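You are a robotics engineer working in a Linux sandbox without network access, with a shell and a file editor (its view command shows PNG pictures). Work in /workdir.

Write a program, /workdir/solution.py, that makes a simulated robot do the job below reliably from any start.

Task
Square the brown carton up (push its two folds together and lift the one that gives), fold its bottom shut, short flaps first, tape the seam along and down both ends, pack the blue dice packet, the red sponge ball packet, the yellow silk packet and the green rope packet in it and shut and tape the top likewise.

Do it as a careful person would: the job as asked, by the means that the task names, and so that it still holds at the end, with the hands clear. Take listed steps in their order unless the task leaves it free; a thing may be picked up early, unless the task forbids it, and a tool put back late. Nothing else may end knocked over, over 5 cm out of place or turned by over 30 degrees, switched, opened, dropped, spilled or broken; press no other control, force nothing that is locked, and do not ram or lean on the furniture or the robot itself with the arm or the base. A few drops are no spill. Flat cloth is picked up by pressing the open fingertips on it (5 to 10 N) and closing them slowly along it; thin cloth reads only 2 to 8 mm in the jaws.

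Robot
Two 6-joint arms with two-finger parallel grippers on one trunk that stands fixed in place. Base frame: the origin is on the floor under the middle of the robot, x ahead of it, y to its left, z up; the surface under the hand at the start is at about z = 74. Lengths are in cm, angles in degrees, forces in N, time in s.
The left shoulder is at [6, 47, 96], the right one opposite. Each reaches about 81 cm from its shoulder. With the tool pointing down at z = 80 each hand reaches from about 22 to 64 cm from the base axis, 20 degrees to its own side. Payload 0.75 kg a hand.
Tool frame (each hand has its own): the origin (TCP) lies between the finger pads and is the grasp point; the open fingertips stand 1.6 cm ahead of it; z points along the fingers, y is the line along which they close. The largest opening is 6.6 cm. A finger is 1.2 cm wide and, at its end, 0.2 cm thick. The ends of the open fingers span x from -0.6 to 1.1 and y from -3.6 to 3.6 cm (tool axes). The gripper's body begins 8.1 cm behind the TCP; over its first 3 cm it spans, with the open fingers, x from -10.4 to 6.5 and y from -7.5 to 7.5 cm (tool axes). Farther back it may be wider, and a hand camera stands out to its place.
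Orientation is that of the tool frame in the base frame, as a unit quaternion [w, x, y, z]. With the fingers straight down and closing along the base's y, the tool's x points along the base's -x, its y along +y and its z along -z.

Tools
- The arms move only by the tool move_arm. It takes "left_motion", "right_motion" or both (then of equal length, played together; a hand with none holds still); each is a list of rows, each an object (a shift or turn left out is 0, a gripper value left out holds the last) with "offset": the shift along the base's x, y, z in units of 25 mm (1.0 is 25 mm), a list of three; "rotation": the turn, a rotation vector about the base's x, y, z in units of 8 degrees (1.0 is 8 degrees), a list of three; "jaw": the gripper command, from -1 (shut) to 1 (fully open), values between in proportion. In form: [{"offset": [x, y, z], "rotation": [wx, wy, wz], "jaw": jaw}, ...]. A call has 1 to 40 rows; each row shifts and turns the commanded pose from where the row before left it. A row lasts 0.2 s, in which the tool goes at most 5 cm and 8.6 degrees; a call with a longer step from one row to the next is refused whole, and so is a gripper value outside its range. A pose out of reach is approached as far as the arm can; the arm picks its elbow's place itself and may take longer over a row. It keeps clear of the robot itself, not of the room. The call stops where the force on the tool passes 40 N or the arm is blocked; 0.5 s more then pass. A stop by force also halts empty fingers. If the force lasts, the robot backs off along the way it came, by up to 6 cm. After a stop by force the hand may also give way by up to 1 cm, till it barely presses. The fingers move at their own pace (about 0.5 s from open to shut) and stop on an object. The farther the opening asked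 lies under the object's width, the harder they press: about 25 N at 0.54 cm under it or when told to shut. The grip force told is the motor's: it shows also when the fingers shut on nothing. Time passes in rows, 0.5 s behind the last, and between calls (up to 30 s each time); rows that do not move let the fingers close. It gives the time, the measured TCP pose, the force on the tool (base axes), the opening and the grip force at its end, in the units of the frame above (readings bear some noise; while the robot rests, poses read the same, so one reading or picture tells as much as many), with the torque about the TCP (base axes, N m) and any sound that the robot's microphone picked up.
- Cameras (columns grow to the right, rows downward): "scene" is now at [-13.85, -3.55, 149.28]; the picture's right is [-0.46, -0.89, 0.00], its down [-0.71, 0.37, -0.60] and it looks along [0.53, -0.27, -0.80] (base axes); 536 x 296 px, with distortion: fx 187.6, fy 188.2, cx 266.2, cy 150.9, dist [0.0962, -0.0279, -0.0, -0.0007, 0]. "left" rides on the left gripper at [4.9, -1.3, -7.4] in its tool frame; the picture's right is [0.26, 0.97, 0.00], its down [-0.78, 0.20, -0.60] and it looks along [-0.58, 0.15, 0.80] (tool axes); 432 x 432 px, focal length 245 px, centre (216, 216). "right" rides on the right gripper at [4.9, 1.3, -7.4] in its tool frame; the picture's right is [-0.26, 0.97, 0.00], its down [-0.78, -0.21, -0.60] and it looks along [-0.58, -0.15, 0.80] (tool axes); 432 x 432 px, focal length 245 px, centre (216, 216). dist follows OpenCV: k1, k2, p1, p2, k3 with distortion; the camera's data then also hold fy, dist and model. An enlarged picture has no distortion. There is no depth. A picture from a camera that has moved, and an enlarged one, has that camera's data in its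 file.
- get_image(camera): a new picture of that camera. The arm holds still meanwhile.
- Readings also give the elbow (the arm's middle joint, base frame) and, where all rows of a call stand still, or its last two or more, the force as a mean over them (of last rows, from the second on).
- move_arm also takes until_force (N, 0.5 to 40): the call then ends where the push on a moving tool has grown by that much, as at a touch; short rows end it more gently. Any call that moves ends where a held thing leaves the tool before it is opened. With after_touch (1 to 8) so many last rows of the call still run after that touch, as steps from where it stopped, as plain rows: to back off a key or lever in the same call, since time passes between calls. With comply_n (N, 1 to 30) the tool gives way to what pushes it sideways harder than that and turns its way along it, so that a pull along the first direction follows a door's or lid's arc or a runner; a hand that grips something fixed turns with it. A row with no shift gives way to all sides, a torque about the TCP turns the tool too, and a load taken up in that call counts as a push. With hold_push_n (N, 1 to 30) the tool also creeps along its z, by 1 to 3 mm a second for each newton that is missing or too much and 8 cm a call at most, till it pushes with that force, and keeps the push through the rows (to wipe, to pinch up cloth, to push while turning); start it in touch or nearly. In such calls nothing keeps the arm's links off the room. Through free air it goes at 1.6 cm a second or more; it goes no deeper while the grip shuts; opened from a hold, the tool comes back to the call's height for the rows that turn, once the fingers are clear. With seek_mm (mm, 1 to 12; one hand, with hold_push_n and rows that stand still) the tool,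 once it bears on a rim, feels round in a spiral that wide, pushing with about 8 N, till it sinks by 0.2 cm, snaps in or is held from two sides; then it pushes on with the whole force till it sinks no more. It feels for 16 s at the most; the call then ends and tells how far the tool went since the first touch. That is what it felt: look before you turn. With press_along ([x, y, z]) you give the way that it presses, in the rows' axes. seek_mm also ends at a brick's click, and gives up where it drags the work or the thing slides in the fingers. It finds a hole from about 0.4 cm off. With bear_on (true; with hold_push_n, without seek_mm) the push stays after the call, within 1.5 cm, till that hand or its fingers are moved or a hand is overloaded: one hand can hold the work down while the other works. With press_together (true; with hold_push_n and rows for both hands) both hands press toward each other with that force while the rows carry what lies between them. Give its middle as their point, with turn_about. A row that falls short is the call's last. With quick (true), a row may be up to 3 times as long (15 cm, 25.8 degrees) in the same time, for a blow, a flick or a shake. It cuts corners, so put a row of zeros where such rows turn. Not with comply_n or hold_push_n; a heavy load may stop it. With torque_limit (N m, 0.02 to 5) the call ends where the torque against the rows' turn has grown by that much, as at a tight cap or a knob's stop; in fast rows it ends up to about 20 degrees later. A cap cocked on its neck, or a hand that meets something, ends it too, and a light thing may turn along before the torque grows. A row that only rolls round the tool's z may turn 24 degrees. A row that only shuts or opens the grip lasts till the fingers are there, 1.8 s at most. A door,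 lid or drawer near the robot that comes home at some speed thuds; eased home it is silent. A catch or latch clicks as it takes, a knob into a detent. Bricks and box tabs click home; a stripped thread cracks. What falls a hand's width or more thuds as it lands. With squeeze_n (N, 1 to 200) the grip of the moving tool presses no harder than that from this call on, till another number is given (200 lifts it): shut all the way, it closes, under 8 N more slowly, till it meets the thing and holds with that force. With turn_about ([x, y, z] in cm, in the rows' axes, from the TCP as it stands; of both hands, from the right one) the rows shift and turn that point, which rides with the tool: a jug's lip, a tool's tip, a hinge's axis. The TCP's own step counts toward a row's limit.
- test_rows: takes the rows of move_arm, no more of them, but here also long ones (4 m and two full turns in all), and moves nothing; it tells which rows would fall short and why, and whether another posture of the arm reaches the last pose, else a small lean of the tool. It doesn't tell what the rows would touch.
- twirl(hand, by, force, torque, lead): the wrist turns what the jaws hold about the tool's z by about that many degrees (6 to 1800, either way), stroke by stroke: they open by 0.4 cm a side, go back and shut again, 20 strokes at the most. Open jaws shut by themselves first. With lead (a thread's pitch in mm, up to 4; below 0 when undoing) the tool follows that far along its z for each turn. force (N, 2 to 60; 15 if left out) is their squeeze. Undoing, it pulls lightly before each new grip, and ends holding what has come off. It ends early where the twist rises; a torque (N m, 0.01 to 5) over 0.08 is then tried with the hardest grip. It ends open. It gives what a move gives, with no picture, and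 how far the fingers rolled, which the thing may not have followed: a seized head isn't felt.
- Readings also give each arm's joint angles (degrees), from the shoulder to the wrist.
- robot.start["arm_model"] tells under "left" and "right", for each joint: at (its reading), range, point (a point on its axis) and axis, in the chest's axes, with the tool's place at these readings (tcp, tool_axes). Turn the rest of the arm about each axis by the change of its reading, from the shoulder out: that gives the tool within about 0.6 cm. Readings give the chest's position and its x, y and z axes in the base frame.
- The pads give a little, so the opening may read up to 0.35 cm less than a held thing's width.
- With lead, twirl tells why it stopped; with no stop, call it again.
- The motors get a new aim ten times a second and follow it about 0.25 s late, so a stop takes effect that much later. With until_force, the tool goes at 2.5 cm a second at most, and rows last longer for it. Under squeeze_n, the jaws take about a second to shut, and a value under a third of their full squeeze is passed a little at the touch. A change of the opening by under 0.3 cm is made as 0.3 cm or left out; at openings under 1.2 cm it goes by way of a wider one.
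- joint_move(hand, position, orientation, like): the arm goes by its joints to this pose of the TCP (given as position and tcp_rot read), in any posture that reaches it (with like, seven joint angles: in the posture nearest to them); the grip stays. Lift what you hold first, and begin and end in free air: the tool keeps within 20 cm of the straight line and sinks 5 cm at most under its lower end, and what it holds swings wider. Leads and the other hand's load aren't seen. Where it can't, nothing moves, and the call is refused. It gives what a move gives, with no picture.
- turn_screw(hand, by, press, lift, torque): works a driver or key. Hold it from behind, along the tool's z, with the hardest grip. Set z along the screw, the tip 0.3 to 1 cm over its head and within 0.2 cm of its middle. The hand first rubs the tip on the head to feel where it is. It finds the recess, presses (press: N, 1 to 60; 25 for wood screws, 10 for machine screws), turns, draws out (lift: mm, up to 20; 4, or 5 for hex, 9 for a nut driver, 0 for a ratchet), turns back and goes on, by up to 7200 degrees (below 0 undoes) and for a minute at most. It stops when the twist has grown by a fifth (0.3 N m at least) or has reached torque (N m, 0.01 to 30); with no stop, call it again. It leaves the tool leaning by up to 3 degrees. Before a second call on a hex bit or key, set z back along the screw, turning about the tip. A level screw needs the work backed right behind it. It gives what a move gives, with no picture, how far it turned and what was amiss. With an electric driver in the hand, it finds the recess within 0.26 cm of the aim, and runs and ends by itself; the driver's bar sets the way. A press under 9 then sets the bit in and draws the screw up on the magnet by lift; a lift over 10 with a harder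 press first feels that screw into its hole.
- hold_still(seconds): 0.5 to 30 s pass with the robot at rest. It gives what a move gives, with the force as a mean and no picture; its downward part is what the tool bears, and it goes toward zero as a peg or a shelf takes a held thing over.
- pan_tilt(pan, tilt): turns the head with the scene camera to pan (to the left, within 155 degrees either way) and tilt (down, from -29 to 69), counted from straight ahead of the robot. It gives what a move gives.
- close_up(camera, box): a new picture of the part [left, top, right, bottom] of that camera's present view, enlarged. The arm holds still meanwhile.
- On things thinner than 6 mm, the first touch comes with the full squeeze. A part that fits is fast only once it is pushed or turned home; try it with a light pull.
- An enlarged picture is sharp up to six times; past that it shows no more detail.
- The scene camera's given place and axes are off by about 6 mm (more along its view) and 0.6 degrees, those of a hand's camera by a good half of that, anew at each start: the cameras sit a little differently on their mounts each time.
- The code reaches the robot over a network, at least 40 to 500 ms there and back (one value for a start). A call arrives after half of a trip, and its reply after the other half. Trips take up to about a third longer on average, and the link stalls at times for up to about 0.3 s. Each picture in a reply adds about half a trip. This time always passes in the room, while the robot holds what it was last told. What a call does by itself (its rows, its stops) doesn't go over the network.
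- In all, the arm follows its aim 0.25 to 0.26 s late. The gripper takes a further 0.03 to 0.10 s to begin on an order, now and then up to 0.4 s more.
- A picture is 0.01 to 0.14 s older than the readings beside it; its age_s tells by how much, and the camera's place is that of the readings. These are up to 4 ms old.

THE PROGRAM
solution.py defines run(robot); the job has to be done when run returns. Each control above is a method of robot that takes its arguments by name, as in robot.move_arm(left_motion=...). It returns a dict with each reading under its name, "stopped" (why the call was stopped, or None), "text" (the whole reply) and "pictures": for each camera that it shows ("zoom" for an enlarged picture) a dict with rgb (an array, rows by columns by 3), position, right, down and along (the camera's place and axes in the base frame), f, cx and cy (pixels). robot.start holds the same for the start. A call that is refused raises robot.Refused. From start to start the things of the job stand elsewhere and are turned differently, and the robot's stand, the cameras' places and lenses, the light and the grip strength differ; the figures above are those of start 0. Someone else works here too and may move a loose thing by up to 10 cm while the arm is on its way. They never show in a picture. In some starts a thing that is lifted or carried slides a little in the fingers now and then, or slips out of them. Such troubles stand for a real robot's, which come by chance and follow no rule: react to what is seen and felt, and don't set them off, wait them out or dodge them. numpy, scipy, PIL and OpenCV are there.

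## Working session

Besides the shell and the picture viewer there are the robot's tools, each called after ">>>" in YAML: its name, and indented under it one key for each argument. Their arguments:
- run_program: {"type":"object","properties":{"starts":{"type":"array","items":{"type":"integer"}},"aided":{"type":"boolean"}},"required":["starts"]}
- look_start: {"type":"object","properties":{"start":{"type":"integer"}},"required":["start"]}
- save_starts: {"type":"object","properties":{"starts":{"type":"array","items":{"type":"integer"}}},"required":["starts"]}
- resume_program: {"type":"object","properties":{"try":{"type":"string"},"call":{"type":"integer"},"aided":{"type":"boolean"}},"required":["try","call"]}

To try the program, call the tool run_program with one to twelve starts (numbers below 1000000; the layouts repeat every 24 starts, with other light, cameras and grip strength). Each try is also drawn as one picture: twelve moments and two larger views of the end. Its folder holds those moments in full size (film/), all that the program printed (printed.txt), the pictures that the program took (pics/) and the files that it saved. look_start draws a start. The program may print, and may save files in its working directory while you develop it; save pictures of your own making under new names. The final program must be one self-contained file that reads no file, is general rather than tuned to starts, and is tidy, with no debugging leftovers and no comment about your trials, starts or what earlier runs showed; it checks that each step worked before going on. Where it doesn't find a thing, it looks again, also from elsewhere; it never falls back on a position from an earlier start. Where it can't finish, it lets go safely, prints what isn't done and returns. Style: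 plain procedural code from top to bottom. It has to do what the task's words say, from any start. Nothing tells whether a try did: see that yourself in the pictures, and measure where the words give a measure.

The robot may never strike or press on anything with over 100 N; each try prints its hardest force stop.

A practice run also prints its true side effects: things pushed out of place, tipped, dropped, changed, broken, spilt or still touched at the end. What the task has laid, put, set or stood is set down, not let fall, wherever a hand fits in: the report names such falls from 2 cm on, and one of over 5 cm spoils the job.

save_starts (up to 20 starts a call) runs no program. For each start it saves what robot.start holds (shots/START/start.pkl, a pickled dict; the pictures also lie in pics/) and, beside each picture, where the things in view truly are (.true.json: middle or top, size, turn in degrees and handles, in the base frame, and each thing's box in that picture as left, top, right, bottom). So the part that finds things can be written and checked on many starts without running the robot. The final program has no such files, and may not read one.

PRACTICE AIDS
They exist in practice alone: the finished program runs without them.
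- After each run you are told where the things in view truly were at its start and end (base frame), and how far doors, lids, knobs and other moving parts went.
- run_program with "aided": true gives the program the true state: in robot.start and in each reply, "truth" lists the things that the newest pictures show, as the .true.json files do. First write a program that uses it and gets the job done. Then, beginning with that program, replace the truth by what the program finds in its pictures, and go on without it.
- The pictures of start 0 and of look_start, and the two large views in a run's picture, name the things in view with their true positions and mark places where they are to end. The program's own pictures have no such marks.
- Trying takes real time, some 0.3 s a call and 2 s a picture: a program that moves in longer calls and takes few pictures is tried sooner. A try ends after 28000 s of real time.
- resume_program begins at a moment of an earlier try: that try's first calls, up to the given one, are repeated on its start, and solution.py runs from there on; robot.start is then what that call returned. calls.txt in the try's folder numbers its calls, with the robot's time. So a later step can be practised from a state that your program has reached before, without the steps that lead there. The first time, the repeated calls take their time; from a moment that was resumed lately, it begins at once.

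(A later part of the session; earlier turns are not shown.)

```bash
cd /workdir; cat src/70_tape.py src/80_pack.py
```

```text
# ---------------------------------------------------------------- taping

# For a strip that starts at the far end (1) or the near one (-1): how far from the gun's middle the jaws take the
# handle, the hand's roll on it, and how far the lifted gun then swivels. For the far end the handle comes to bear on
# the hand; for the near one it has to swing clear of it, or the wrist could not get there.
GUN_GRIPS = {1: (5.4, 180, 44), -1: (10.2, 0, 82)}

# Tries at a strip: how far to the left of the seam, how far down the end, and the torque that presses the roller on.
STRIPS = ((-0.4, 5.6, 1.0), (0.3, 6.0, 1.25), (-1.1, 5.2, 1.0), (-0.4, 6.5, 1.25))


class Dropped(Trouble):
    """The tape gun has left the jaws."""


def gun_in_hand(swivel, slide=0.0, depth=0.0, twist=0.0):
    """The roller's middle and the gun's axes in the right tool's frame."""
    back, roll, _ = GUN_GRIPS[S['end']]
    G = rot(Z, roll - 180) @ rot(vec(0, 1, 0), -swivel) @ rot(Z, twist) @ np.diag([1.0, -1.0, -1.0])
    return G @ (GUN_ROLLER - vec(slide - back, -1.8, depth - 0.7)), G


def measure_gun():
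    """Finds how the gun sits in the jaws, from its red handle and its orange tape."""
    p, R = pose('right')
    cam = look_at(p + R @ S['grip'][0] * 0.3, 17)
    maps = colours(cam['rgb'])
    clear = 1 - maps['robot']
    red, orange = (2 * maps['red'] - 1) * clear, (2 * np.maximum(maps['orange'], maps['red']) - 1) * clear
    area = (cam['f'] / norm(p - cam['place'])) ** 2
    loose = vec(20, 1, 1, 1.2)

    def score(x):
        roller, G = gun_in_hand(*x)
        handle, *tape = (p + (roller + (solid - GUN_ROLLER) @ G.T) @ R.T for solid in (GUN_HANDLE, GUN_ROLL, GUN_TAPE))
        fit = (silhouette(cam, [handle]) * red).sum() + (silhouette(cam, tape) * orange).sum()
        return fit / area - 0.5 * norm((x - S['seat']) / loose) ** 2

    first = max((S['seat'] + vec(a, 0, 0, 0) for a in range(-25, 26, 2)), key=score)
    S['seat'], best = climb(score, first, vec(2, 0.7, 0.5, 1.5))
    S['grip'] = gun_in_hand(*S['seat'])
    return best


def hanging(lined_up):
    """The right hand's pose beside the box, with the gun hanging turned for its strip or as it was picked up."""
    p = vec(38, S['box']['rim'][1] - 31, 105)
    roll = -85 if lined_up else GUN_GRIPS[S['end']][1] - 20
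    return p, tilted(heading(bearing(p - shoulder('right'))), 0, roll)


def gun_grip(place, yaw):
    back, roll, _ = GUN_GRIPS[S['end']]
    return place + rot(Z, yaw) @ vec(-back, -1.8, -0.7), tilted(heading(yaw), 5, roll)


def holds_gun():
    return 1.4 < gap('right') < 3


def take_gun():
    """Takes the tape gun by its handle and lets it swivel down as it is lifted."""
    for _ in range(4):
        place, yaw = insist('the tape gun', find_gun)
        if max(strain('right', *gun_grip(place, yaw)), abs(wrap(yaw - S['gun rest'][1])) - 20) > 0:
            slide_gun(*S['gun rest'])
            place, yaw = S['gun']
        grip = gun_grip(place, yaw)
        travel(right=raised(grip, 14) + (5.3,))
        follow(right=[raised(grip, z) for z in (11, 9)], step=1.2, still=1)
        S['gun'] = gun_near(place, yaw) or (place, yaw)
        come_down(5, right=gun_grip(*S['gun']))
        jaws('right', 0, 6)
        DBG('gripped', at=grip[0])
        if holds_gun() and gun_lies_at(place, yaw):
            S['busy'].add('right')
            S['seat'] = vec(GUN_GRIPS[S['end']][2], 0, 0, 0)
            S['grip'] = gun_in_hand(*S['seat'])
            shift(right=Z * 8, step=1, still=3)
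            shift(right=Z * 18, step=2, still=3)
            travel(right=hanging(False), step=2, turn=5)
            return
        let_gun_go()
    raise Trouble('I cannot take the tape gun')


def let_gun_go():
    jaws('right', 5.6)
    relax('right')
    shift(right=Z * 12, step=2)
    park('right')
    S['busy'].discard('right')


def put_gun_back():
    """Sets the gun's head down first and draws the handle down after it."""
    p, R = gun_grip(*S['gun'])
    length = GUN_GRIPS[S['end']][0] + 15.35 - S['seat'][1]
    travel(right=hanging(False))
    way = [(p + heading(S['gun'][1]) * length * max(0, 1 - 1.25 * cosd(a)) + Z * (length * sind(a) + 2.2 * cosd(a) - 1.7), R)
           for a in np.linspace(min(90, S['seat'][0] + 10), 9, 8)]
    travel(right=raised(way[0], 2), step=2, turn=5)
    move(right=way + [(p + Z * 1.5, R)], step=1, still=2)
    move(right=(p, R), step=0.3, until_force=12)
    DBG('laid', at=p)
    let_gun_go()


def roller():
    p, R = pose('right')
    return p + R @ S['grip'][0]


def roller_at(place, lean, cant=0.0):
    """The right hand's pose for a place of the roller.

    That is counted from the middle of the rim: toward the end where the strip starts, to the left and up.
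    The handle leans the way that the strip runs, and cants to the right. Pressing on a wall cocks it in
    the jaws, which the hand makes up for there.
    """
    rim, u, w = box_axes()
    out, (roller, G) = u * S['end'], S['grip']
    gun = rot(u, cant) @ rot(-w * S['end'], lean) @ np.column_stack([-Z, out, -w * S['end']])
    gun = gun @ rot(vec(1, 0, 0), 5 if place[2] < 0.5 else 0)
    return tool_at(rim + np.column_stack([out, w, Z]) @ place, gun @ G.T, roller)


def roll_along(way, lean, cant=0.0, push=0.0, **options):
    """Leads the roller through some places, with the hand's lag made up for.

    The push aims beyond the wall. In that direction the soft wrist is left to give way, which presses the roller on
    and also swivels the gun a little to the right.
    """
    _, u, w = box_axes()
    for place in way:
        if not holds_gun():
            raise Dropped('the tape gun slipped out of the jaws')
        p, R = roller_at(vec(*place) + vec(-push, 0.2 * max(push, 0), 0), lean, cant)
        goal = p + R @ S['grip'][0]
        move(right=tool_at(goal + S['lag'], turned(S['twist']) @ R, S['grip'][0]), step=0.6, turn=2.5, **options)
        miss, askew = goal - roller(), rotvec(R @ pose('right')[1].T)
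        if push:
            miss = u * (u @ (p - pose('right')[0])) + w * (w @ miss) / 2 + Z * miss[2]
            askew -= w * (w @ askew)
        S['lag'] = np.clip(S['lag'] + 0.6 * miss * (FLAT if 'hold_push_n' in options else 1), -4, 4)
        S['twist'] = np.clip(S['twist'] + 0.6 * askew, -12, 12)
        DBG_ROLL(vec(*place), lean, push)


def roll_up_end(aside, depth, torque):
    """Starts a strip well down an end of the box and rolls it up to the rim. Gives the lean, cant and push there."""
    lean = 3 if upright() else -1 if S['end'] > 0 else -3
    height = S['end'] - 1

    def load():
        return -S['end'] * box_axes()[2] @ S['reply']['right_torque']

    S.update(lag=np.zeros(3), twist=np.zeros(3))
    travel(right=hanging(True))
    travel(right=roller_at(vec(15.5, -18, height + 2), lean, 8), step=2, turn=5)
    measure_gun()
    cant = next((k for k in range(10) if stretch('right', *roller_at(vec(12.6, 0, -1), lean, k)) < 58
                 and inverse('right', *roller_at(vec(12.6, 0, -1), lean, k))[4] < 119), 10)
    DBG('cant', cant)
    move(right=roller_at(vec(15.5, aside, height), lean, cant + 3), step=2, still=2)
    roll_along([(15.5, aside, height)] * 2, lean, cant + 2)
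    measure_gun()
    roll_along([(14.8, aside, z) for z in (height - 1, -3.5, 1 - depth, -depth)], lean, cant)
    for push in np.arange(-1, 5.7, 0.6):
        roll_along([(12.6, aside, -depth)], lean, cant, push, still=2)
        if load() > torque - 0.15:
            break
    for z in np.linspace(-depth, -0.7, 7)[1:]:
        roll_along([(12.6, aside, z)], lean, cant, push, still=2)
        push = np.clip(push + np.clip(torque - load(), -0.4, 0.4), 0.3, 6)
    return lean, cant, push


def roll_along_seam(aside, lean, cant, push):
    """Goes on from the far end over the rim and along the seam. The left hand makes way for it halfway."""
    press = {'hold_push_n': 6, 'press_along': [0, 0, -1]}
    roll_along([(12.6, aside, 0)], lean + 3, cant, push / 2)
    S['lag'] *= vec(0.5, 0.5, 1)
    roll_along([(12.4, aside, 1.5)], 7, cant)
    roll_along([(11.6, aside, 3)], 11, cant / 2)
    roll_along([(10.8, aside, 4)], 15)
    measure_gun()

    # The roller may slip off while it presses the tape on the rim, so it is set down once more behind that.
    roll_along([(10.6, aside, z) for z in (3.3, 2.3)], 15)
    roll_along([(10.6, aside, 1.6)], 15, still=9, **press)
    roll_along([(10.6, aside, 5), (9, aside, 4.5), (9, aside, 3.3), (9, aside, 2.3)], 15)
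    roll_along([(9, aside, 1.6)], 15, still=9, **press)
    roll_along([(x, aside, 1.6) for x in (8, 6.8, 5.2)], 15, **press)
    let_up('left')
    hold_top(0, 5.5, 0, 10)
    measure_gun()
    top = roller()[2]
    for x in (3.2, 1.3, -0.6, -2.5, -4.4, -6.3, -8.2, -9.4, -10.3):
        roll_along([(x, aside, 1.6)], 15, **press)
        if roller()[2] < top - 0.6:
            break
    S['box']['strip'] = True


def lay_strip(end, seam, aside, depth, torque):
    """Tapes one end of the box, and the seam after it if asked. Taking the gun aside snaps the tape off."""
    S['end'] = end
    if 'left' not in S['busy']:
        hold_top(*((-4.5, 0, 6.6, 18) if end > 0 else (2, 2.5, 6.6, 17)))
    see_box()
    _, u, w = box_axes()
    take_gun()
    try:
        lean, cant, push = roll_up_end(aside, depth, torque)
        if seam:
            roll_along_seam(aside, lean, cant, push)
            shift(right=Z * 10, step=1)
        else:
            shift(right=u * end * (push + 3) - Z * 0.5, step=1)
        shift(right=-w * 18, step=1.5)
        travel(right=hanging(True), step=2, turn=5)
        reset_aim('right')
        put_gun_back()
    except Dropped:
        let_gun_go()
    leave_top()
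    see_box()


def shows_tape(cam, first, last, plain):
    """Whether a picture shows tape from one point of the box to another, going by the card on both sides."""
    maps, w = colours(cam['rgb']), box_axes()[2]
    line = np.linspace(first, last, int(norm(last - first) * 3))
    left, *lane, right = (sample(maps['r'] - maps['b'], project(cam, line + w * k)) for k in (4.8, 1, -1, -4.8))
    log('   taped', np.round(100 * (np.mean(lane, 0) - np.minimum(left, right))).astype(int)[::max(1, len(line) // 14)])
    return (np.mean(lane, 0) - np.minimum(left, right)).min() > plain


def is_taped(end, seam):
    """Looks at the seam or at an end. On the upright box the tape there has to meet the bottom's."""
    rim, u, w = box_axes()
    tail = [rim + u * end * 11.4 - Z * depth for depth in (1, 6 if upright() else 4.7)]
    if seam:
        return shows_tape(look_at(rim - u * 3, 14), rim + u * 10.2 + Z * 0.2, rim - u * 10.2 + Z * 0.2, 0.3)
    if end < 0:
        return shows_tape(look_at(rim - u * 3, 14), *tail, 0.3)
    R = pointing(w * cosd(35) - Z * sind(35), u)
    travel(right=[(rim + u * 15.5 - w * k + Z * z, R) for k, z in ((15, 12), (7, 2))], still=2)
    cam = hand_view('right')
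    shift(right=Z * 10 - w * 8)
    park('right')
    return shows_tape(cam, *tail, 0.11)


def tape_seam():
    """Tapes the flaps that the left hand holds down.

    The jaws can only press the roller on an end with the gun hanging, so each end gets a strip that starts there.
    """
    for end, seam in ((1, True), (1, False), (-1, False)):
        tries = list(STRIPS)
        while 'left' in S['busy'] or not is_taped(end, seam):
            if not tries:
                raise Trouble('the tape does not stick all the way')
            lay_strip(end, seam, *tries.pop(0))
    S['box']['taped'] = True


# ---------------------------------------------------------------- packing

# The corner of the box that each packet goes to, along and across it. The two low ones share an end.
CORNERS = {'yellow': (1, 1), 'blue': (1, -1), 'red': (-1, 1), 'green': (-1, -1)}
BOX_FLOOR = TABLE + 0.75


def handover_place():
    """The spot beside the tray where the left hand sets packets down for the right one, and their heading there."""
    def cost(p):
        yaw = bearing(p - shoulder('left'))
        faults = [1.5 - clearance(S['tray'], p, yaw, (5.5, 4)), S['edge'] + 7 - p[0],
                  strain('left', p, tilted(heading(yaw), 30)) / 3, strain('right', p, tilted(heading(yaw), 8)) + 1]
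        return np.maximum(faults, 0).sum() - 0.05 * p[1]

    p = min((vec(x, y, TABLE + 2.5) for x in range(30, 46) for y in range(-22, 1)), key=cost)
    return level(p, TABLE), bearing(p - shoulder('left'))


def grip_height(name):
    """How far above a packet's middle the jaws take it."""
    height = PACKETS[name][2]
    return max(height - 0.9, 2.1) - height / 2


def floor_at(place):
    return TRAY_FLOOR if clearance([place], *S['tray place'], (10.5, 13.5)) < 0 else TABLE


def packet_near(h, name, place, yaw):
    """A packet as a hand's camera sees it near a place, or None."""
    cam = hand_view(h)
    place, yaw, _ = match(cam, packet_model(name), place, 4, yaw + np.arange(-30, 31, 6), 0.25)
    place, yaw, score = match(cam, packet_model(name), place, 1, yaw + np.arange(-5, 5.1, 1), 0.16)
    return (place, yaw) if score > 0.3 else None


def holds(h, name):
    return abs(gap(h) - PACKETS[name][1]) < 0.9


def pick(h, name, found, grip):
    """Looks at a packet from close by, takes it in the pose that grip gives and lifts it. True if it is held."""
    def back(k, aside=0.0):
        p, R = grip(*found)
        return p - R[:, 2] * k + R[:, 0] * aside, R, min(6.6, PACKETS[name][1] + 1.9)

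    travel(**{h: [(level(back(8)[0], 97),) + back(8)[1:], back(8, 2.5)]}, still=1)
    seen = packet_near(h, name, *found)
    if seen is None or norm(seen[0] - found[0]) > 2.5:
        return False
    found = seen
    follow(**{h: [back(k) for k in (6.5, 5.5, 4.5)]}, gain=0.8, step=1.2, still=1)
    seen = packet_near(h, name, *found)
    if seen is None or abs((seen[0] - found[0]) @ back(0)[1][:, 1]) > 0.8 or norm(seen[0] - found[0]) > 1.8:
        return False
    follow(**{h: [back(k) for k in (3, 1.2, 0)]}, gain=0.8, step=1.2, still=1, lagging=True)
    DBG('down', at=found[0], half=14)
    jaws(h, 0, 4)
    if not holds(h, name):
        jaws(h, 6.6)
    shift(**{h: Z * 3}, step=1)
    shift(**{h: Z * 7}, step=2)
    return holds(h, name)


def set_down(h, name, goal, height):
    """Lowers a held packet from a height onto its place and lets go."""
    follow(**{h: [raised(goal, z) for z in (height, height - 1.5, 3, 1.5)]}, gain=0.8, step=1.2, still=1)
    shift(**{h: Z * (goal[0] - pose(h)[0])[2]}, step=0.4, until_force=14)
    DBG('set', at=goal[0], half=20)
    jaws(h, PACKETS[name][1] + 1.1)
    shift(**{h: -goal[1][:, 2] * 4}, step=1)


def fetch(name, found):
    """Brings a packet to the handover spot with the left hand."""
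    spot, spot_yaw = S['handover']

    def taking(option, place, yaw):
        tilt, twist, lean, back = option
        yaw = wrap(yaw, 180, bearing(place - shoulder('left')))
        side = np.sign(wrap(bearing(place - shoulder('left')) - yaw))
        d = heading(yaw + side * twist)
        return place + Z * grip_height(name) - heading(yaw) * back, rot(d, side * lean) @ tilted(d, tilt)

    def leaving(option):
        height = PACKETS[name][2] / 2 + grip_height(name)
        return spot + Z * height - heading(spot_yaw) * option[3], tilted(heading(spot_yaw), option[0])

    options = [(tilt, 0, 0, 0) for tilt in range(20, 41, 4)] + [(40 + 6 * k, 15 * k, 12 * k, 2 * min(1, 2 * k)) for k in np.linspace(0.1, 1, 10)]
    option = easiest('left', options, lambda o: [taking(o, *found), leaving(o)])
    DBG('fetch', option)
    held = pick('left', name, found, lambda *packet: taking(option, *packet))
    if held:
        travel(left=raised(leaving(option), 9), step=3, turn=6)
        if holds('left', name):
            set_down('left', name, leaving(option), 7)
    park('left')
    return held


def put_in(name, found):
    """Takes a packet with the right hand and sets it down in its corner of the box."""
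    rim, u, w = box_axes()
    (along, across), (length, width, height) = CORNERS[name], PACKETS[name]
    goal = (level(rim + u * along * 3.8 + w * across * 3, BOX_FLOOR + height / 2 + grip_height(name) + 0.6),
            rot(u, across * 14) @ tilted(-along * u, -8))

    def taking(turn, place, yaw):
        d = heading(wrap(yaw, 180, turn))
        return place + Z * grip_height(name) + d * (6.15 - length / 2), tilted(d, -8)

    turn = easiest('right', (found[1], found[1] + 180), lambda t: [taking(t, *found)])
    if pick('right', name, found, lambda *packet: taking(turn, *packet)):
        shift(right=Z * (99 - aim('right')[0][2]), step=2)
        travel(right=raised(goal, 21), step=3, turn=6)
        if holds('right', name):
            set_down('right', name, goal, 11)
            shift(right=Z * 16, step=2)
            S['packed'].add(name)
    park('right')


def room_by_box(p, R):
    """How far a hand's body stays clear of the open box and its flaps."""
    body = p + block((-10.4, -2, 6.5), (-7.5, 0, 7.5), (-8.1, -11)) @ R.T
    low = np.vstack([body[body[:, 2] < RIM_UPRIGHT + 8.5], p + R @ vec(0, 5, 0), p - R @ vec(0, 5, 0)])
    return clearance(low, S['box']['rim'], S['box']['yaw'], (11.5, 12))


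def look_for_packet(name, place):
    """Finds a packet near a place, or else anywhere on the table."""
    found = find_packet(name, place, 11, floor_at(place)) or insist(
        f'the {name} packet', find_packet, name, vec(44, -5, 0), (26, 38), TABLE)
    if floor_at(found[0]) != floor_at(place):
        found = find_packet(name, found[0], 3, floor_at(found[0])) or found
    return found


def pack():
    S['handover'] = handover_place()
    move_box(vec(42, S['handover'][0][1] - 21.5, 0), ACROSS, 3)
    for name in sorted(PACKETS, key=lambda n: norm(S['packets'][n][0] - shoulder('left'))):
        place = S['packets'][name][0]
        for _ in range(8):
            if name in S['packed']:
                break
            place, yaw = look_for_packet(name, place)
            straight = place, tilted(heading(yaw), 0)
            if floor_at(place) == TABLE and strain('right', *straight) < -0.3 and room_by_box(*straight) > -1:
                put_in(name, (place, yaw))
            elif fetch(name, (place, yaw)):
                place = S['handover'][0]
        if name not in S['packed']:
            raise Trouble(f'I cannot get the {name} packet into the box')
    see_box()
```

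```bash
cd /workdir; cat dev/hooks.py dev/drv.py dev/f4.py mk.sh dev/sm.py; ls runs 2>/dev/null | tail -5; ls
```

```text
# ================================================================ DEV
import re, pickle, builtins, time, sys, glob, traceback
np.set_printoptions(precision=1, suppress=True, linewidth=200)
_log = open('log.txt', 'w')
D = {'n': 0, 'T': {}, 'pics': []}
def log(*a):
    builtins.print(f"[{D['n']}]", *a, file=_log, flush=True)
def _truth(r):
    for t in r.get('truth') or []: D['T'][t['name']] = t
def call(name, **args):
    r = getattr(S['robot'], name)(**args)
    D['n'] += 1
    if 'left_position' in r: S['reply'] = r
    _truth(r)
    if name in ('close_up', 'get_image'):
        f = sys._getframe(1); st = []
        while f and len(st) < 5: st.append(f.f_code.co_name); f = f.f_back
        pic = list(r['pictures'].values())[0]
        rec = dict(n=D['n'], by=st, tag=D.get('tag'), stage=D.get('stage'), cam=args['camera'], pic={k: v for k, v in pic.items()}, T={k: dict(v) for k, v in D['T'].items()},
                   seen=[t['name'] for t in r.get('truth') or []], reply={k: v for k, v in S['reply'].items() if k not in ('pictures', 'truth', 'arm_model')},
                   S={k: v for k, v in S.items() if k not in ('robot', 'reply', 'scene', 'back', 'sights', 'heard')})
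        pickle.dump(rec, open(f"p{D['n']:04d}.pkl", 'wb'))
    elif 'text' in r:
        extra = [l for l in r['text'].split('\n') if l and not l.startswith(('time_s', 'left_', 'right_', 'chest', 'head', 'left joints', 'right joints', 'stops so far', 'stopped in'))]
        ex = ' / '.join(extra)
        if r.get('stopped') and 'until_force' not in args: log('  STOP', re.sub(r'the force on the tool passed its limit|\(the readings.*', '', str(r['stopped']))[11:90], sys._getframe(2).f_code.co_name, sys._getframe(3).f_code.co_name)
        ex = re.sub(r'hand out of reach, approached as far as the arm can: |\(1 is at the shoulder\)', '', ex)
        if ex and ('short by' in ex or ('heard' in ex and 'heard: rip' not in ex) or D.get('verbose')): log('  >>', ex[:160])
    return r
def show(tag='', hands=HANDS):
    r = S['reply']; s = f"{tag} t={r['time_s']}"
    for h in hands:
        p, R = pose(h); cp, cR = aim(h)
        s += f" | {h[0]} p{p} e{p-cp} a{norm(rotvec(R@cR.T)):.1f} F{vec(*r[h+'_wrist_force'])} g{gap(h)}"
    log(s)
def ck(name):
    pickle.dump(({k: v for k, v in S.items() if k not in ('robot', 'reply')}, dict({k: D[k] for k in ('n', 'T')}, where=[S['reply'][h + '_position'] for h in HANDS], time=S['reply']['time_s'])), open(f'ck_{name}.pkl', 'wb'))
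    log(f'#### ck {name} t={S["reply"]["time_s"]}')
def resume(robot, run, name):
    s, d = pickle.load(open(glob.glob(f'/workdir/runs/{run:03d}_*/ck_{name}.pkl')[0], 'rb'))
    S.update(dict(crept=set())); S.update(s); D.update(d); S['robot'] = robot; S['reply'] = robot.start; _truth(robot.start)
def ang():
    o = [''.join(w[0] for w in n.split()[2:]) + f"={t['now']:.0f}" for n, t in sorted(D['T'].items()) if 'now' in t]
    c = D['T'].get('brown carton')
    log('     A', ' '.join(o), *([c['centre'], c['yaw'], c['tilt']] if c else []))
def tr(*names):
    for n, t in D['T'].items():
        if any(k in n for k in names): log('     T', n.replace('brown carton', 'bc'), t.get('centre', t.get('top')), *[f'{k}={t[k]}' for k in ('yaw', 'tilt', 'now') if k in t])
_call0 = call
def call(name, **args):
    old = {k: vec(*t['centre']) for k, t in D['T'].items() if 'centre' in t}
    r = _call0(name, **args)
    for t in r.get('truth') or []:
        n = t['name']
        if n in old and n in D.get('seen', ()) and ('packet' in n or n in ('brown carton', 'red tape gun', 'stock tray', 'carton leaflet')):
            d = norm(vec(*t['centre']) - old[n]); near = min(norm(pose(h)[0] - old[n]) for h in HANDS)
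            held = n == 'brown carton' or gap('right') < 5 or gap('left') < 5
            if d > 1.0 and (not held or n in ('stock tray', 'carton leaflet')): log('  MOVED', n, old[n], t['centre'], f'hand {near:.0f}', [f.name for f in traceback.extract_stack()[-5:-1]])
    D['seen'] = [t['name'] for t in r.get('truth') or []]
    return r
def traced(name, after=None):
    f = globals()[name]
    def g(*a, **k):
        r = f(*a, **k)
        if after: after(r, *a, **k)
        else: log(name, r if r is not None else '')
        return r
    globals()[name] = g
def _cmp(name, r, t, period, fix=None):
    if r is None: log(name, 'NOT FOUND'); return
    if t is None: log(name, r[0], f'{r[1]:.0f}'); return
    c = vec(*t['centre']) + (fix(t) if fix else 0)
    log(name, r[0], f'{r[1]:.0f}', 'err', (r[0] - c)[:2], f"{wrap(r[1] - t['yaw'], period):.0f}")
traced('find_flat', lambda r: _cmp('flat', r, D['T'].get('brown carton'), 360, lambda t: heading(t['yaw']) * 7.5))
traced('find_gun', lambda r: _cmp('gun', r, D['T'].get('red tape gun'), 360))
traced('find_packet', lambda r, n, *a: _cmp(n, r, ([t for k, t in D['T'].items() if k.startswith(n) and 'packet' in k] or [None])[0], 180))
traced('fit_errors', lambda r, v: log('cal', r[0], f'{r[1]:.2f}'))
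traced('touch_down', lambda r, h, *a: log('touch', h, r, f'tip z {min((pose(h)[0] + FINGERS[[0,1,2,3,8,9,10,11]] * vec(1, gap(h) / 6.6 + .03, 1) @ pose(h)[1].T)[:, 2]):.2f}'))
def stage(name):
    D['stage'] = name; ck(name)

def DBG(tag, *a, half=22, at=None):
    if not D.get('dbg'): return
    show(f'{tag} {[np.round(x,1).tolist() if not isinstance(x,dict) else x for x in a] if a else ""}')
    if D['dbg'] > 1:
        c = D['T'].get('brown carton'); P = at if at is not None else D.get('at', vec(40, -18, 82))
        look_at(P, half)
    ang()

def autoresume(robot):
    best = None
    for f in glob.glob('/workdir/runs/*/ck_*.pkl'):
        d, name = f.rsplit('/', 1); name = name[3:-4]
        if int(d.split('/')[-1][:3]) < 55: continue
        l = [l for l in open(d + '/log.txt') if f'#### ck {name} t=' in l]
        if not l: continue
        dt = abs(float(l[-1].split(' t=')[1]) - robot.start['time_s'])
        if dt > 8: continue
        s, dd = pickle.load(open(f, 'rb'))
        e = sum(norm(vec(*w) - robot.start[h + '_position']) for h, w in zip(HANDS, dd.get('where', [s['aim'][h][0] for h in HANDS]))) + 0.1 * dt
        if best is None or e < best[0]: best = (e, s, dd, d, name)
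    e, s, dd, d, name = best
    S.update(crept=set()); S.update(s); D.update(dd); S['robot'] = robot; S['reply'] = robot.start; _truth(robot.start); log(d[14:], name, f'{e:.2f}')
    return name

def true_box():
    T = D['T']; a = vec(*T['brown carton']['centre']); c = T['brown carton']; b = S['box']
    P = {n[13:]: t for n, t in T.items() if n.startswith('brown carton ') and n in D['seen']}
    yaw = wrap(c['yaw'], 180, b['yaw']); u = heading(yaw); w = np.cross(Z, u)
    bw = [t['now'] for n, t in P.items() if n == 'back wall'] + [180 - t['now'] for n, t in P.items() if n in ('left wall', 'right wall')]
    back = [vec(*P['back wall']['centre'])] if 'back wall' in P else [vec(*t['pivot']) for n, t in P.items() if n.startswith('back') and 'flap' in n and not b.get('lying')]
    skew = b.get('skew', 0)
    if back:
        m = (a + back[0]) / 2; d = back[0] - a
        skew = -wrap(bearing(d) - yaw - 90, 180) if not b.get('lying') else np.degrees(np.arctan2(d @ u, d[2]))
    else: m = a + w * 7.65 * np.sign((b['rim'] - a) @ w)
    flaps = b['flaps'].copy()
    if not b.get('lying'):
        for n, t in P.items():
            d = vec(*t.get('centre', m)) - m
            if 'flap' in n and ('bottom' in n) == (b['rim'][2] > 88):
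                k = (0 if d @ u > 0 else 1) if n.split()[0] in ('left', 'right') else (2 if d @ w > 0 else 3)
                flaps[k] = t['now']
    return dict(rim=level(m, b['rim'][2]), yaw=yaw, skew=skew, flaps=flaps, wall=180 - bw[0] if bw else 90, tilt=c['tilt'], z=m[2])
def _see_truth():
    b = S['box']; look_at(level(b['rim'], b['rim'][2] - 3), 22); t = true_box()
    log('box', t['rim'], f"{t['yaw']:.0f}", t['flaps'], f"skew {t['skew']:.0f} tilt {t['tilt']} z {t['z']:.1f}")
    b.update(rim=t['rim'], yaw=t['yaw'], flaps=t['flaps'], skew=t['skew'])
if 'see_box' not in globals(): see_box = _see_truth
_call1 = call
def call(name, **args):
    r = _call1(name, **args)
    if name == 'move_arm' and D.get('dbg') == 3 and not D['stage'].startswith('tape') and min(pose(h)[0][2] for h in HANDS) < D.get('zmax', 97) and not any(f.name in ('come_down','travel','touch_down') for f in traceback.extract_stack()[-6:]):
        look_at(D.get('at', vec(40, -18, 82)), D.get('half', 22))
        s = ''
        for h in HANDS:
            if h + '_motion' in args:
                p, R = pose(h); s += f" {h[0]}{p + R @ TIPS} F{np.round(vec(*S['reply'][h + '_wrist_force'])).astype(int)}"
        T = D['T']; o = [''.join(w[0] for w in n.split()[2:]) + f"={t['now']:.0f}" for n, t in sorted(T.items()) if 'now' in t and n in D['seen'] and abs(t['now']) > 3 and n.split()[2:] not in (['back', 'wall'],)]
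        c = T.get('brown carton'); log(s, *o, c['centre'], c['yaw'], c['tilt'])
    return r

def true_gun():
    g = D['T']['red tape gun']; G = vec(*g['centre']); d = G - vec(*g['handles'][0]); y = -pose('right')[1][:, 1]
    n = unit(np.cross(d, y)); gx = rot(n, -np.degrees(np.arctan2(1.8, 9.3))) @ unit(d); gy = np.cross(n, gx)
    return G + 14.1 * gx - 5 * gy, np.column_stack([gx, gy, n])
def _gun_truth():
    p, R = pose('right'); look_at(p + R @ S['grip'][0] * 0.5, 19); c, G = true_gun()
    S['grip'] = R.T @ (c - p), R.T @ G; log('gun in hand', S['grip'][0], 'gx', S['grip'][1][:, 0].round(2).tolist(), 'model', gun_in_hand(45)[0], gun_in_hand(45)[1][:, 0].round(2).tolist())
if 'measure_gun' not in globals(): measure_gun = _gun_truth
def DBG_ROLL(place, lean, lag):
    if not D.get('dbg'): return
    rim, u, w = box_axes(); B = np.column_stack([u, w, Z]); p, R = pose('right')
    s = 'RIP' if heard('rip') else ''
    if D['dbg'] > 2:
        look_at(level(rim, rim[2] + 2), 20); c = D['T']['brown carton']; g = D['T']['red tape gun']; s += f" gun {g['tilt']} {g['yaw']:.0f}"
    log(f" {(place - rim) @ B} {lean} est {(roller() - rim) @ B} lag {lag @ B} skew {rotvec(R @ roller_at(place, lean)[1].T) @ B} tw {S['twist'] @ B} F{np.round(force('right') @ B).astype(int)}", s)
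traced('measure_gun', lambda r: log('seat', S['seat'], f'{r:.0f}', 'true tilt', D['T']['red tape gun']['tilt'], 'est %.1f' % (90 - abs(np.degrees(np.arcsin((pose('right')[1] @ S['grip'][1])[2, 2]))))))

traced('packet_near', lambda r, h, n, *a: _cmp(h + ' sees ' + n, r, ([t for k, t in D['T'].items() if k.startswith(n) and 'packet' in k] or [None])[0], 180))

def DBG_FLIP(point, goals):
    if not D.get('dbg'): return
    rim, u, w = box_axes(); B = np.column_stack([u, w, Z])
    log('  flip', point, *[f"{h[0]} {(pose(h)[0] - g[0]) @ B} {rotvec(pose(h)[1] @ g[1].T) @ B} F{force(h) @ w:.0f}" for h, g in goals.items()])

def from_picture(robot, run, n):
    r = pickle.load(open(glob.glob(f'/workdir/runs/{run:03d}_*/p{n:04d}.pkl')[0], 'rb'))
    st = glob.glob(f'/workdir/runs/{run:03d}_*')[0].split('_')[-1]
    s, d = pickle.load(open([f for f in sorted(glob.glob(f'/workdir/runs/*_{st}/ck_*.pkl')) if int(f.split('/')[-2][:3]) <= run][-1], 'rb'))
    S.update(s); S.update(r['S']); D.update(n=n, T=r['T'], stage='tape', seen=r['seen']); S['robot'] = robot; S['reply'] = robot.start

def _box_after(r, cam, expected, *a):
    f, fit = r; keep = S.get('box'); S['box'] = f
    try:
        t = true_box(); e = '' if f['lying'] else f"err {(f['rim'] - t['rim'])[:2]}"
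        log('box', f['rim'], f"{f['yaw']:.0f} fit {fit:.2f}", e, f"{f['yaw'] - t['yaw']:.0f} skew {f['skew']:.0f}/{t['skew']:.0f}", f['flaps'].round().astype(int), t['flaps'].round().astype(int), *([f"wall {t['wall']:.0f}"] if f['lying'] else [f"TILT {t['tilt']}"] if abs(t['tilt'] - 90) > 1 else []))
    except Exception as e: log('box', f, fit)
    S['box'] = keep
traced('fit_box', _box_after)
_tg1 = true_gun
def true_gun():
    g = D['T']['red tape gun']; G = vec(*g['centre']); d = unit(G - vec(*g['handles'][0])); n0 = _tg1()[1][:, 2]
    if abs(d[2]) > 0.85: return _tg1()
    n = min((rot(d, a) @ n0 for a in np.arange(-25, 25, 0.25)), key=lambda n: abs(n[2] - cosd(g['tilt'])))
    gx = rot(n, -np.degrees(np.arctan2(1.8, 9.3))) @ d; A = np.column_stack([gx, np.cross(n, gx), n])
    return G + A @ GUN_ROLLER, A

traced('gun_lies_at', lambda r, *a: r or log('gun moved')); traced('is_taped', lambda r, *a: log('is_taped', a, r)); traced('gun_near', lambda r, *a: _cmp('gun near', r, D['T'].get('red tape gun'), 360)); traced('push_folds', lambda r, *a: log('push_folds', a[2], r))

def troller():
    look_at(level(S['box']['rim'], S['box']['rim'][2] + 4), 24); t = true_box(); c, G = true_gun()
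    u = heading(t['yaw']); B = np.column_stack([u, np.cross(Z, u), Z]); p, R = pose('right'); g = R.T @ G
    rim0 = D.setdefault('rim0', t['rim'])
    return dict(r=(c - t['rim']) @ B, lean=np.degrees(np.arctan2(G[:, 0] @ u, -G[2, 0])), side=np.degrees(np.arcsin(G[:, 0] @ B[:, 1])),
                sw=np.degrees(np.arctan2(g[2, 0], g[0, 0])), pry=np.degrees(np.arcsin(g[1, 0])), box=((t['rim'] - rim0) @ B)[:2], yaw=t['yaw'], tilt=t['tilt'], B=B)
def gun_yaw(u):
    g = D['T']['red tape gun']; G = pose('right')[1] @ S['grip'][1]; dd = vec(*g['centre']) - vec(*g['handles'][0])
    def res(x):
        A = turned(x) @ G
        return np.r_[(A @ vec(9.3, 1.8, 0) - dd) / 0.05, (np.degrees(np.arccos(abs(A[2, 2]))) - min(g['tilt'], 180 - g['tilt'])) / 0.4, wrap(bearing(A[:, 0]) - g['yaw']) * norm(A[:2, 0]) / 0.1]
    return turned(least_squares(res, np.zeros(3)).x) @ G, vec(*g['centre'])
def DBG_ROLL(place, lean, push):
    rim, u, w = box_axes(); e = S['end']
    s = ''.join(k[0].upper() for k in ('rip', 'snap') if heard(k)); T = -e * w @ S['reply']['right_torque']
    if not D.get('dbg'):
        if push and place[2] < 0: D.setdefault('roll', []).append(f"{place[2]:.0f}:{T:.1f}{s}")
        elif D.get('roll'): log('wall', *D.pop('roll'))
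        if -1 < place[2] < -0.5 and push: log('wall', e, *D.pop('roll'), f'push {push:.1f}')
        return
    if place[0] > 13 and place[2] > -5: return
    look_at(level(rim, rim[2] + 4), 24); t = true_box(); ut = heading(t['yaw']); A, c = gun_yaw(ut); B = np.column_stack([ut * e, np.cross(Z, ut), Z]); g = pose('right')[1].T @ A
    log(f"{place[[0, 2]]} p{push:.1f} e{(roller() - rim) @ np.column_stack([u * e, w, Z])} T{(c + A @ GUN_ROLLER - t['rim']) @ B} l{np.degrees(np.arcsin(A[:, 0] @ B[:, 0])):.0f} c{np.degrees(np.arcsin(A[:, 0] @ B[:, 1])):.0f} y{np.degrees(np.arcsin(A[:, 2] @ B[:, 0])):.0f} q{S['reply']['right_joint angles'][5]:.0f} g{gap('right'):.2f} M{T:.2f}", *([f"b{(t['rim'] - rim)[:2]}"] if norm(t['rim'] - rim) > 1.2 else []), s)
def run(robot):
    if robot.start['time_s']>0: name=autoresume(robot); name=RENAME.get(name,name)
    else: begin(robot); name=STEPS[0]
    try:
        for k in range(STEPS.index(name),len(STEPS)):
            n=STEPS[k]
            if n!=name: stage(n)
            if n==STOP: return
            D['stage']=n; D['dbg']=DBGS.get(n,0); globals()['s_'+n]()
        stage('end')
    except Trouble as e: log('TROUBLE',e)

def s_cal(): calibrate()
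def s_survey(): survey()
def s_room(): make_room()
def s_square(): square_up()
def s_stand(): D['at']=level(work_place(ACROSS),86); stand_up()
def s_short(): D['at']=S['box']['rim']; fold_short_flaps()
def s_tuck(): D['at']=S['box']['rim']; tuck_short_flaps()
def s_long(): D['at']=S['box']['rim']; fold_long_flaps()
def s_tape(): D['at']=S['box']['rim']; tape_seam()
def s_flip(): D['at']=level(S['box']['rim'],87); turn_over()
def s_flare(): spread_long_flaps()
def s_pack(): pack(); tr('packet')
s_short2,s_tuck2,s_long2,s_tape2=s_short,s_tuck,s_long,s_tape
def s_home(): slide_gun(*S['gun home'])
STEPS=['cal','survey','room','square','stand','short','tuck','long','tape','flip','flare','pack','short2','tuck2','long2','tape2','home']
#!/bin/bash
cd /workdir; cat src/*.py dev/hooks.py "$@" > solution.py; (cd /tmp && python3 -c "exec(open('/workdir/solution.py').read())") && echo built
import sys,re,glob,os
# compact summary of the anomalies in runs
pat=sys.argv[1] if len(sys.argv)>1 else sorted(glob.glob('/workdir/runs/*'))[-1].split('/')[-1][:3]
for d in sorted(glob.glob(f'/workdir/runs/{pat}*'),key=lambda d:(d.split('/')[-1][:3],int(d.split('start')[-1]))):
    if not os.path.exists(d+'/log.txt'): print(d,'no log'); continue
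    out=[]; stage=''; count={}
    def flush():
        many={k:v for k,v in count.items() if v>{'flat':2,'push_folds':1,'box':{'square':1,'stand':1,'short':2,'tuck':2,'long':2,'tape':4,'flip':1,'flare':1,'pack':2,'short2':2,'tuck2':2,'long2':2,'tape2':4}.get(stage,1),'sees':16,'wall':2,'gun':3}.get(k,99)}
        if many: out.append(f'{stage}: {many}')
        count.clear()
    for l in open(d+'/log.txt'):
        l=re.sub(' +',' ',l.strip()).replace('[ ','['); m=re.match(r'\[(\d+)\] (.*)',l)
        if not m: continue
        n,t=m.groups(); k=t.split()[0] if t.split() else ''
        if t.startswith('#### ck'): flush(); stage=t.split()[2]; last=n; continue
        if ' sees ' in t: k='sees'
        if t.startswith('gun near'): k='gun near'
        count[k]=count.get(k,0)+1
        bad=k in('STOP','TROUBLE','MOVED','!!') or 'NOT FOUND' in t or 'gun moved' in t or 'TILT' in t or ('heard' in t and 'snap' not in t and not (stage=='flip' and 'thud' in t)) or (k=='push_folds' and 'None' in t)
        e=re.search(r'short by ([\d.]+) cm and ([\d.]+)',t)
        if e and (float(e[1])>2.5 or float(e[2])>5): bad=True
        e=re.search(r'err \[(\S+) (\S+) ?\] (-?\d+)',t)
        if e and (max(abs(float(e[1])),abs(float(e[2])))>1.6 or abs(int(e[3]))>5): bad=True
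        if k=='is_taped': count.setdefault('T',0); out.append(f"{stage} {t[9:].replace(' ','').replace('True','T').replace('False','F')}") if (t.endswith('False') and (not t.startswith('is_taped (-1') or count.get('wall',0)>1)) else None
        if k=='cal' and float(t.split()[-1])>0.4: bad=True
        if bad: out.append(f'{stage} [{n}] {t[:135]}')
    flush()
    ends=re.findall(r'\[(\d+)\] #### ck (\w+)',open(d+'/log.txt').read())
    print('==',d.split('/')[-1],' '.join(f'{b}:{a}' for a,b in ends if len(sys.argv)>2 or b in('square','stand','short','long','tape','flip','pack','short2','long2','tape2','end')))
    seen=set()
    for o in out:
        key=re.sub(r'[-\d.]+','',o)
        if key in seen and 'box' not in o: continue
        seen.add(key); print('  ',o)
    pr=open(d+'/printed.txt').read().strip() if os.path.exists(d+'/printed.txt') else ''
    if 'Traceback' in pr or 'Stopped' in pr: print('   PRINTED',pr[-400:])
130_start11
130_start2
130_start3
130_start5
130_start9
__pycache__
dev
go.sh
last.sh
lg.sh
log.txt
logs.sh
mk.sh
mont.py
pics
runs
shots
solution.py
src
start0
view
```

```bash
cd /workdir; head -60 runs/130_start9/log.txt | cut -c1-170; ls runs/130_start9 runs/130_start9/film
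```

```text
[55] cal [-0.8 -0.3  0.   3.   1.3  0.9 -0.1 -0.3 -0.4  0.9  1.4 -2.6 -0.7  0.2 -0.1  0.2 -0.9 -0.2] 0.24
[55] #### ck survey t=103.6
[58] gun [ 56.5 -57.8  76.9] 9 err [0.5 0.2] -1
[60] blue [61.9  8.6 76. ] 105 err [0.  0.3] -1
[62] red [57.   1.8 76.5] 101 err [0.2 0.3] 0
[64] yellow [49.1  5.  75.8] 105 err [-0.1  0.2] 0
[66] green [44.1 -0.2 76.3] 101 err [-0.   0.3] 1
[67] #### ck room t=103.6
[69] gun [ 56.5 -57.8  76.9] 9 err [0.5 0.2] -1
[86] gun [ 56.1 -61.2  76.9] 7 err [0.5 0.1] -1
[86] #### ck square t=132.2
[88] flat [ 48.5 -29.4  74.7] 270 err [0.5 0.1] 0
[102] flat [ 41.6 -32.   74.7] 268 err [0.1 0.1] 1
[114] touch left True tip z 79.03
[116] touch right True tip z 74.34
[134] pressed [34.2, 0.6] t=204.8 | l p[ 39.  -11.2  78.4] e[-0.   0.5 -1.5] a1.2 F[ 13.3 -18.7  -3.5] g0.0 | r p[ 41.5 -47.9  76.3] e[ 0.1 -0.6  0. ] a0.6 F[ 6.5 -4.4 -0
[134]      A bbf=0 btf=0 bw=178 fbf=0 ftf=0 lbf=0 ltf=0 lw=2 rbf=-0 [42.0, -20.3, 74.2] -93.0 0
[135] squeezed [0.2, 0.4] t=206.3 | l p[ 39.  -11.2  78.4] e[-0.   0.5 -1.5] a1.2 F[ 12.5 -17.2  -3.7] g0.0 | r p[ 41.3 -47.8  77.7] e[-0.2 -0.4 -0.5] a0.9 F[ 7.5 -3.4 -9
[135]      A bbf=0 btf=0 bw=178 fbf=0 ftf=0 lbf=0 ltf=0 lw=2 rbf=-0 [41.9, -20.3, 74.6] -93.0 2
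[136] 40 [4.0] t=211.0 | l p[ 39.  -11.2  78.5] e[-0.1  0.5 -1.4] a1.2 F[ 10.2 -13.4  -3.2] g0.0 | r p[ 37.7 -43.4  84. ] e[-0.2  0.  -0.4] a0.9 F[ 4.4 -0.3 -7.1] g1.99
[136]      A bbf=0 btf=0 bw=178 fbf=0 ftf=0 lbf=0 ltf=0 lw=2 rbf=-0 [40.5, -17.9, 74.2] -97.0 0
[141] push_folds 25 None
[143] flat [ 39.4 -25.1  74.7] 263 err [-0.2  0.2] 0
[157] flat [ 42.4 -31.9  74.7] 265 err [0.2 0.1] 0
[171] flat [ 42.  -31.9  74.7] 265 err [-0.   0.1] 0
[182] touch left True tip z 74.70
[184] touch right True tip z 74.36
[187]   STOP row 3 (left hand):  at 40 N  call move
[200] pressed [34.9, 0.1] t=312.3 | l p[ 40.1 -11.   77.9] e[ 0.2  0.1 -0.1] a0.4 F[ 2.8 -2.6 -0.6] g0.0 | r p[ 40.9 -48.5  76.3] e[ 0.1 -0.1  0. ] a0.5 F[ 5.4 -2.8 -1.7]
[200]      A bbf=0 btf=0 bw=178 fbf=0 ftf=0 lbf=0 ltf=0 lw=2 rbf=-0 [43.1, -21.0, 74.2] -95.0 0
[201] squeezed [0.1, -0.0] t=313.7 | l p[ 40.1 -11.   77.9] e[ 0.2  0.1 -0.1] a0.4 F[ 2.2 -3.3  0.3] g0.0 | r p[ 40.8 -48.4  77.9] e[-0.   0.  -0.4] a0.4 F[ 8.8 -2.3 -8.7
[201]      A bbf=0 btf=0 bw=178 fbf=0 ftf=0 lbf=0 ltf=0 lw=2 rbf=-0 [43.2, -20.9, 74.2] -96.0 0
[202] 40 [3.9] t=318.4 | l p[ 40.1 -11.   77.9] e[ 0.1  0.1 -0.1] a0.4 F[ 0.7 -2.8 -0.1] g0.0 | r p[ 37.  -43.9  83.9] e[-0.2 -0.  -0.5] a1.1 F[ 0.8 -0.9 -8.1] g2.02
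[202]      A bbf=0 btf=0 bw=178 fbf=0 ftf=0 lbf=0 ltf=0 lw=2 rbf=-0 [43.2, -20.9, 74.2] -96.0 0
[207] push_folds 28 None
[209] flat [ 42.9 -28.3  74.7] 264 err [0.5 0. ] 0
[223] flat [ 41.6 -32.   74.7] 267 err [-0.   0.1] 0
[234] touch left True tip z 76.31
[236] touch right True tip z 74.34
[250] pressed [35.6, 0.0] t=395.7 | l p[ 39.3 -11.6  77.7] e[ 0.2 -0.   0.3] a0.4 F[ 2.6 -3.6 -1.6] g0.0 | r p[ 41.2 -49.8  76.3] e[ 0.2 -0.   0. ] a1.1 F[ 5.2 -2.1  2.1]
[250]      A bbf=0 btf=0 bw=178 fbf=0 ftf=0 lbf=0 ltf=0 lw=2 rbf=-0 [42.1, -22.2, 74.2] -93.0 0
[251] squeezed [0.2, -0.1] t=397.2 | l p[ 39.3 -11.6  77.7] e[ 0.2 -0.1  0.3] a0.4 F[ 3.  -4.1 -0.4] g0.0 | r p[ 40.9 -49.7  77.6] e[-0.2  0.1 -0.6] a1.1 F[ 6.4 -2.1 -7.4
[251]      A bbf=0 btf=0 bw=178 fbf=0 ftf=0 lbf=0 ltf=0 lw=2 rbf=-0 [42.1, -22.1, 74.2] -94.0 0
[252] 40 [3.8] t=401.8 | l p[ 39.3 -11.6  77.8] e[ 0.2 -0.1  0.4] a0.4 F[ 2.4 -3.8 -1.2] g0.0 | r p[ 37.7 -45.4  84. ] e[ 0.1 -0.2 -0.4] a0.5 F[ 7.1 -2.  -7.4] g2.02
[252]      A bbf=0 btf=0 bw=178 fbf=0 ftf=0 lbf=0 ltf=0 lw=2 rbf=-0 [42.1, -22.1, 74.2] -94.0 0
[257] push_folds 31 None
[259] flat [ 41.9 -29.5  74.7] 267 err [0.3 0.1] 1
[273] flat [ 41.8 -31.8  74.7] 266 err [0.1 0.2] 1
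[285] touch left True tip z 75.86
[287] touch right True tip z 74.36
[304] pressed [34.4, 0.2] t=483.0 | l p[ 39.3 -11.   77.5] e[ 0.2 -0.   0.6] a0.3 F[ 0.8 -0.1  1.4] g0.0 | r p[ 40.9 -48.   76.3] e[ 0.1 -0.2 -0. ] a0.7 F[ 6.2 -2.6 -1.6]
[304]      A bbf=0 btf=0 bw=178 fbf=0 ftf=0 lbf=0 ltf=0 lw=2 rbf=-0 [42.7, -20.4, 74.2] -95.0 0
[305] squeezed [0.2, 0.1] t=484.5 | l p[ 39.3 -11.   77.5] e[ 0.2 -0.   0.5] a0.3 F[ 0.8 -0.2  0.5] g0.0 | r p[ 40.7 -47.8  77.8] e[-0.1 -0.1 -0.5] a0.7 F[ 7.7 -2.8 -7.4]
[305]      A bbf=0 btf=0 bw=178 fbf=0 ftf=0 lbf=0 ltf=0 lw=2 rbf=-0 [42.7, -20.3, 74.2] -95.0 0
[306] 40 [3.7] t=489.4 | l p[ 39.3 -11.   77.5] e[ 0.2 -0.   0.5] a0.3 F[-0.5  0.6  1.4] g0.0 | r p[ 37.  -43.5  84. ] e[ 0.  -0.1 -0.4] a0.5 F[ 5.9 -1.5 -7.8] g2.02
[306]      A bbf=0 btf=0 bw=178 fbf=0 ftf=0 lbf=0 ltf=0 lw=2 rbf=-0 [42.7, -20.3, 74.2] -95.0 0
[311] push_folds 22 None
[313] flat [ 42.4 -26.9  74.7] 265 err [0.5 0.1] 0
[327] flat [ 41.4 -32.   74.7] 267 err [-0.1  0.1] 0
[339] touch left True tip z 75.50
runs/130_start9:
calls.txt
ck_room.pkl
ck_square.pkl
ck_survey.pkl
film
film.png
log.txt
p0003.pkl
p0006.pkl
p0009.pkl
p0012.pkl
p0015.pkl
p0018.pkl
p0021.pkl
p0024.pkl
p0027.pkl
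p0032.pkl
p0035.pkl
p0038.pkl
p0041.pkl
p0044.pkl
p0047.pkl
p0050.pkl
p0053.pkl
p0056.pkl
p0057.pkl
p0058.pkl
p0059.pkl
p0060.pkl
p0061.pkl
p0062.pkl
p0063.pkl
p0064.pkl
p0065.pkl
p0066.pkl
p0067.pkl
p0068.pkl
p0069.pkl
p0085.pkl
p0086.pkl
p0087.pkl
p0088.pkl
p0101.pkl
p0102.pkl
p0142.pkl
p0143.pkl
p0156.pkl
p0157.pkl
p0170.pkl
p0171.pkl
p0208.pkl
p0209.pkl
p0222.pkl
p0223.pkl
p0258.pkl
p0259.pkl
p0272.pkl
p0273.pkl
p0312.pkl
p0313.pkl
p0326.pkl
p0327.pkl
p0365.pkl
p0366.pkl
p0379.pkl
p0380.pkl
pics
printed.txt
solution.py

runs/130_start9/film:
00_0s.png
01_24s.png
02_65s.png
03_91s.png
04_120s.png
05_151s.png
06_214s.png
07_273s.png
08_340s.png
09_423s.png
10_581s.png
11_671s.png
```

>>> look_start:
  start: 9

```text
time_s: 0.0
left_position: [37.65, 64.67, 102.88]
left_tcp_rot: [-0.013, -0.001, 1.0, -0.007]
left_wrist_force: [-0.1, 0.3, 0.4]
left_torque: [0.02, 0.03, 0.05]
left_finger_gap: 6.61
left_finger_force: 0.0
left_joint angles: [-29.2, 2.0, 0.0, 93.6, 0.0, 86.1, -29.1]
left_elbow: [12.09, 50.39, 125.8]
right_position: [43.58, -37.82, 106.58]
right_tcp_rot: [-0.007, -0.001, 1.0, -0.003]
right_wrist_force: [0.5, 0.5, 0.4]
right_torque: [-0.01, 0.02, 0.04]
right_finger_gap: 6.61
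right_finger_force: 0.0
right_joint angles: [13.8, 5.9, 0.0, 81.6, -0.1, 93.4, 13.6]
right_elbow: [14.7, -44.9, 125.18]
chest position: [0.0, -0.0, 95.99]
chest axes: [[1.0, 0.0, 0.0], [0.0, 1.0, 0.0], [0.0, 0.0, 1.0]]
head pan, tilt: [-2.5, 45.1]
pictures: runs/131_start9/pics/000_scene.png, runs/131_start9/pics/000_right.png, runs/131_start9/pics/000_left.png
```

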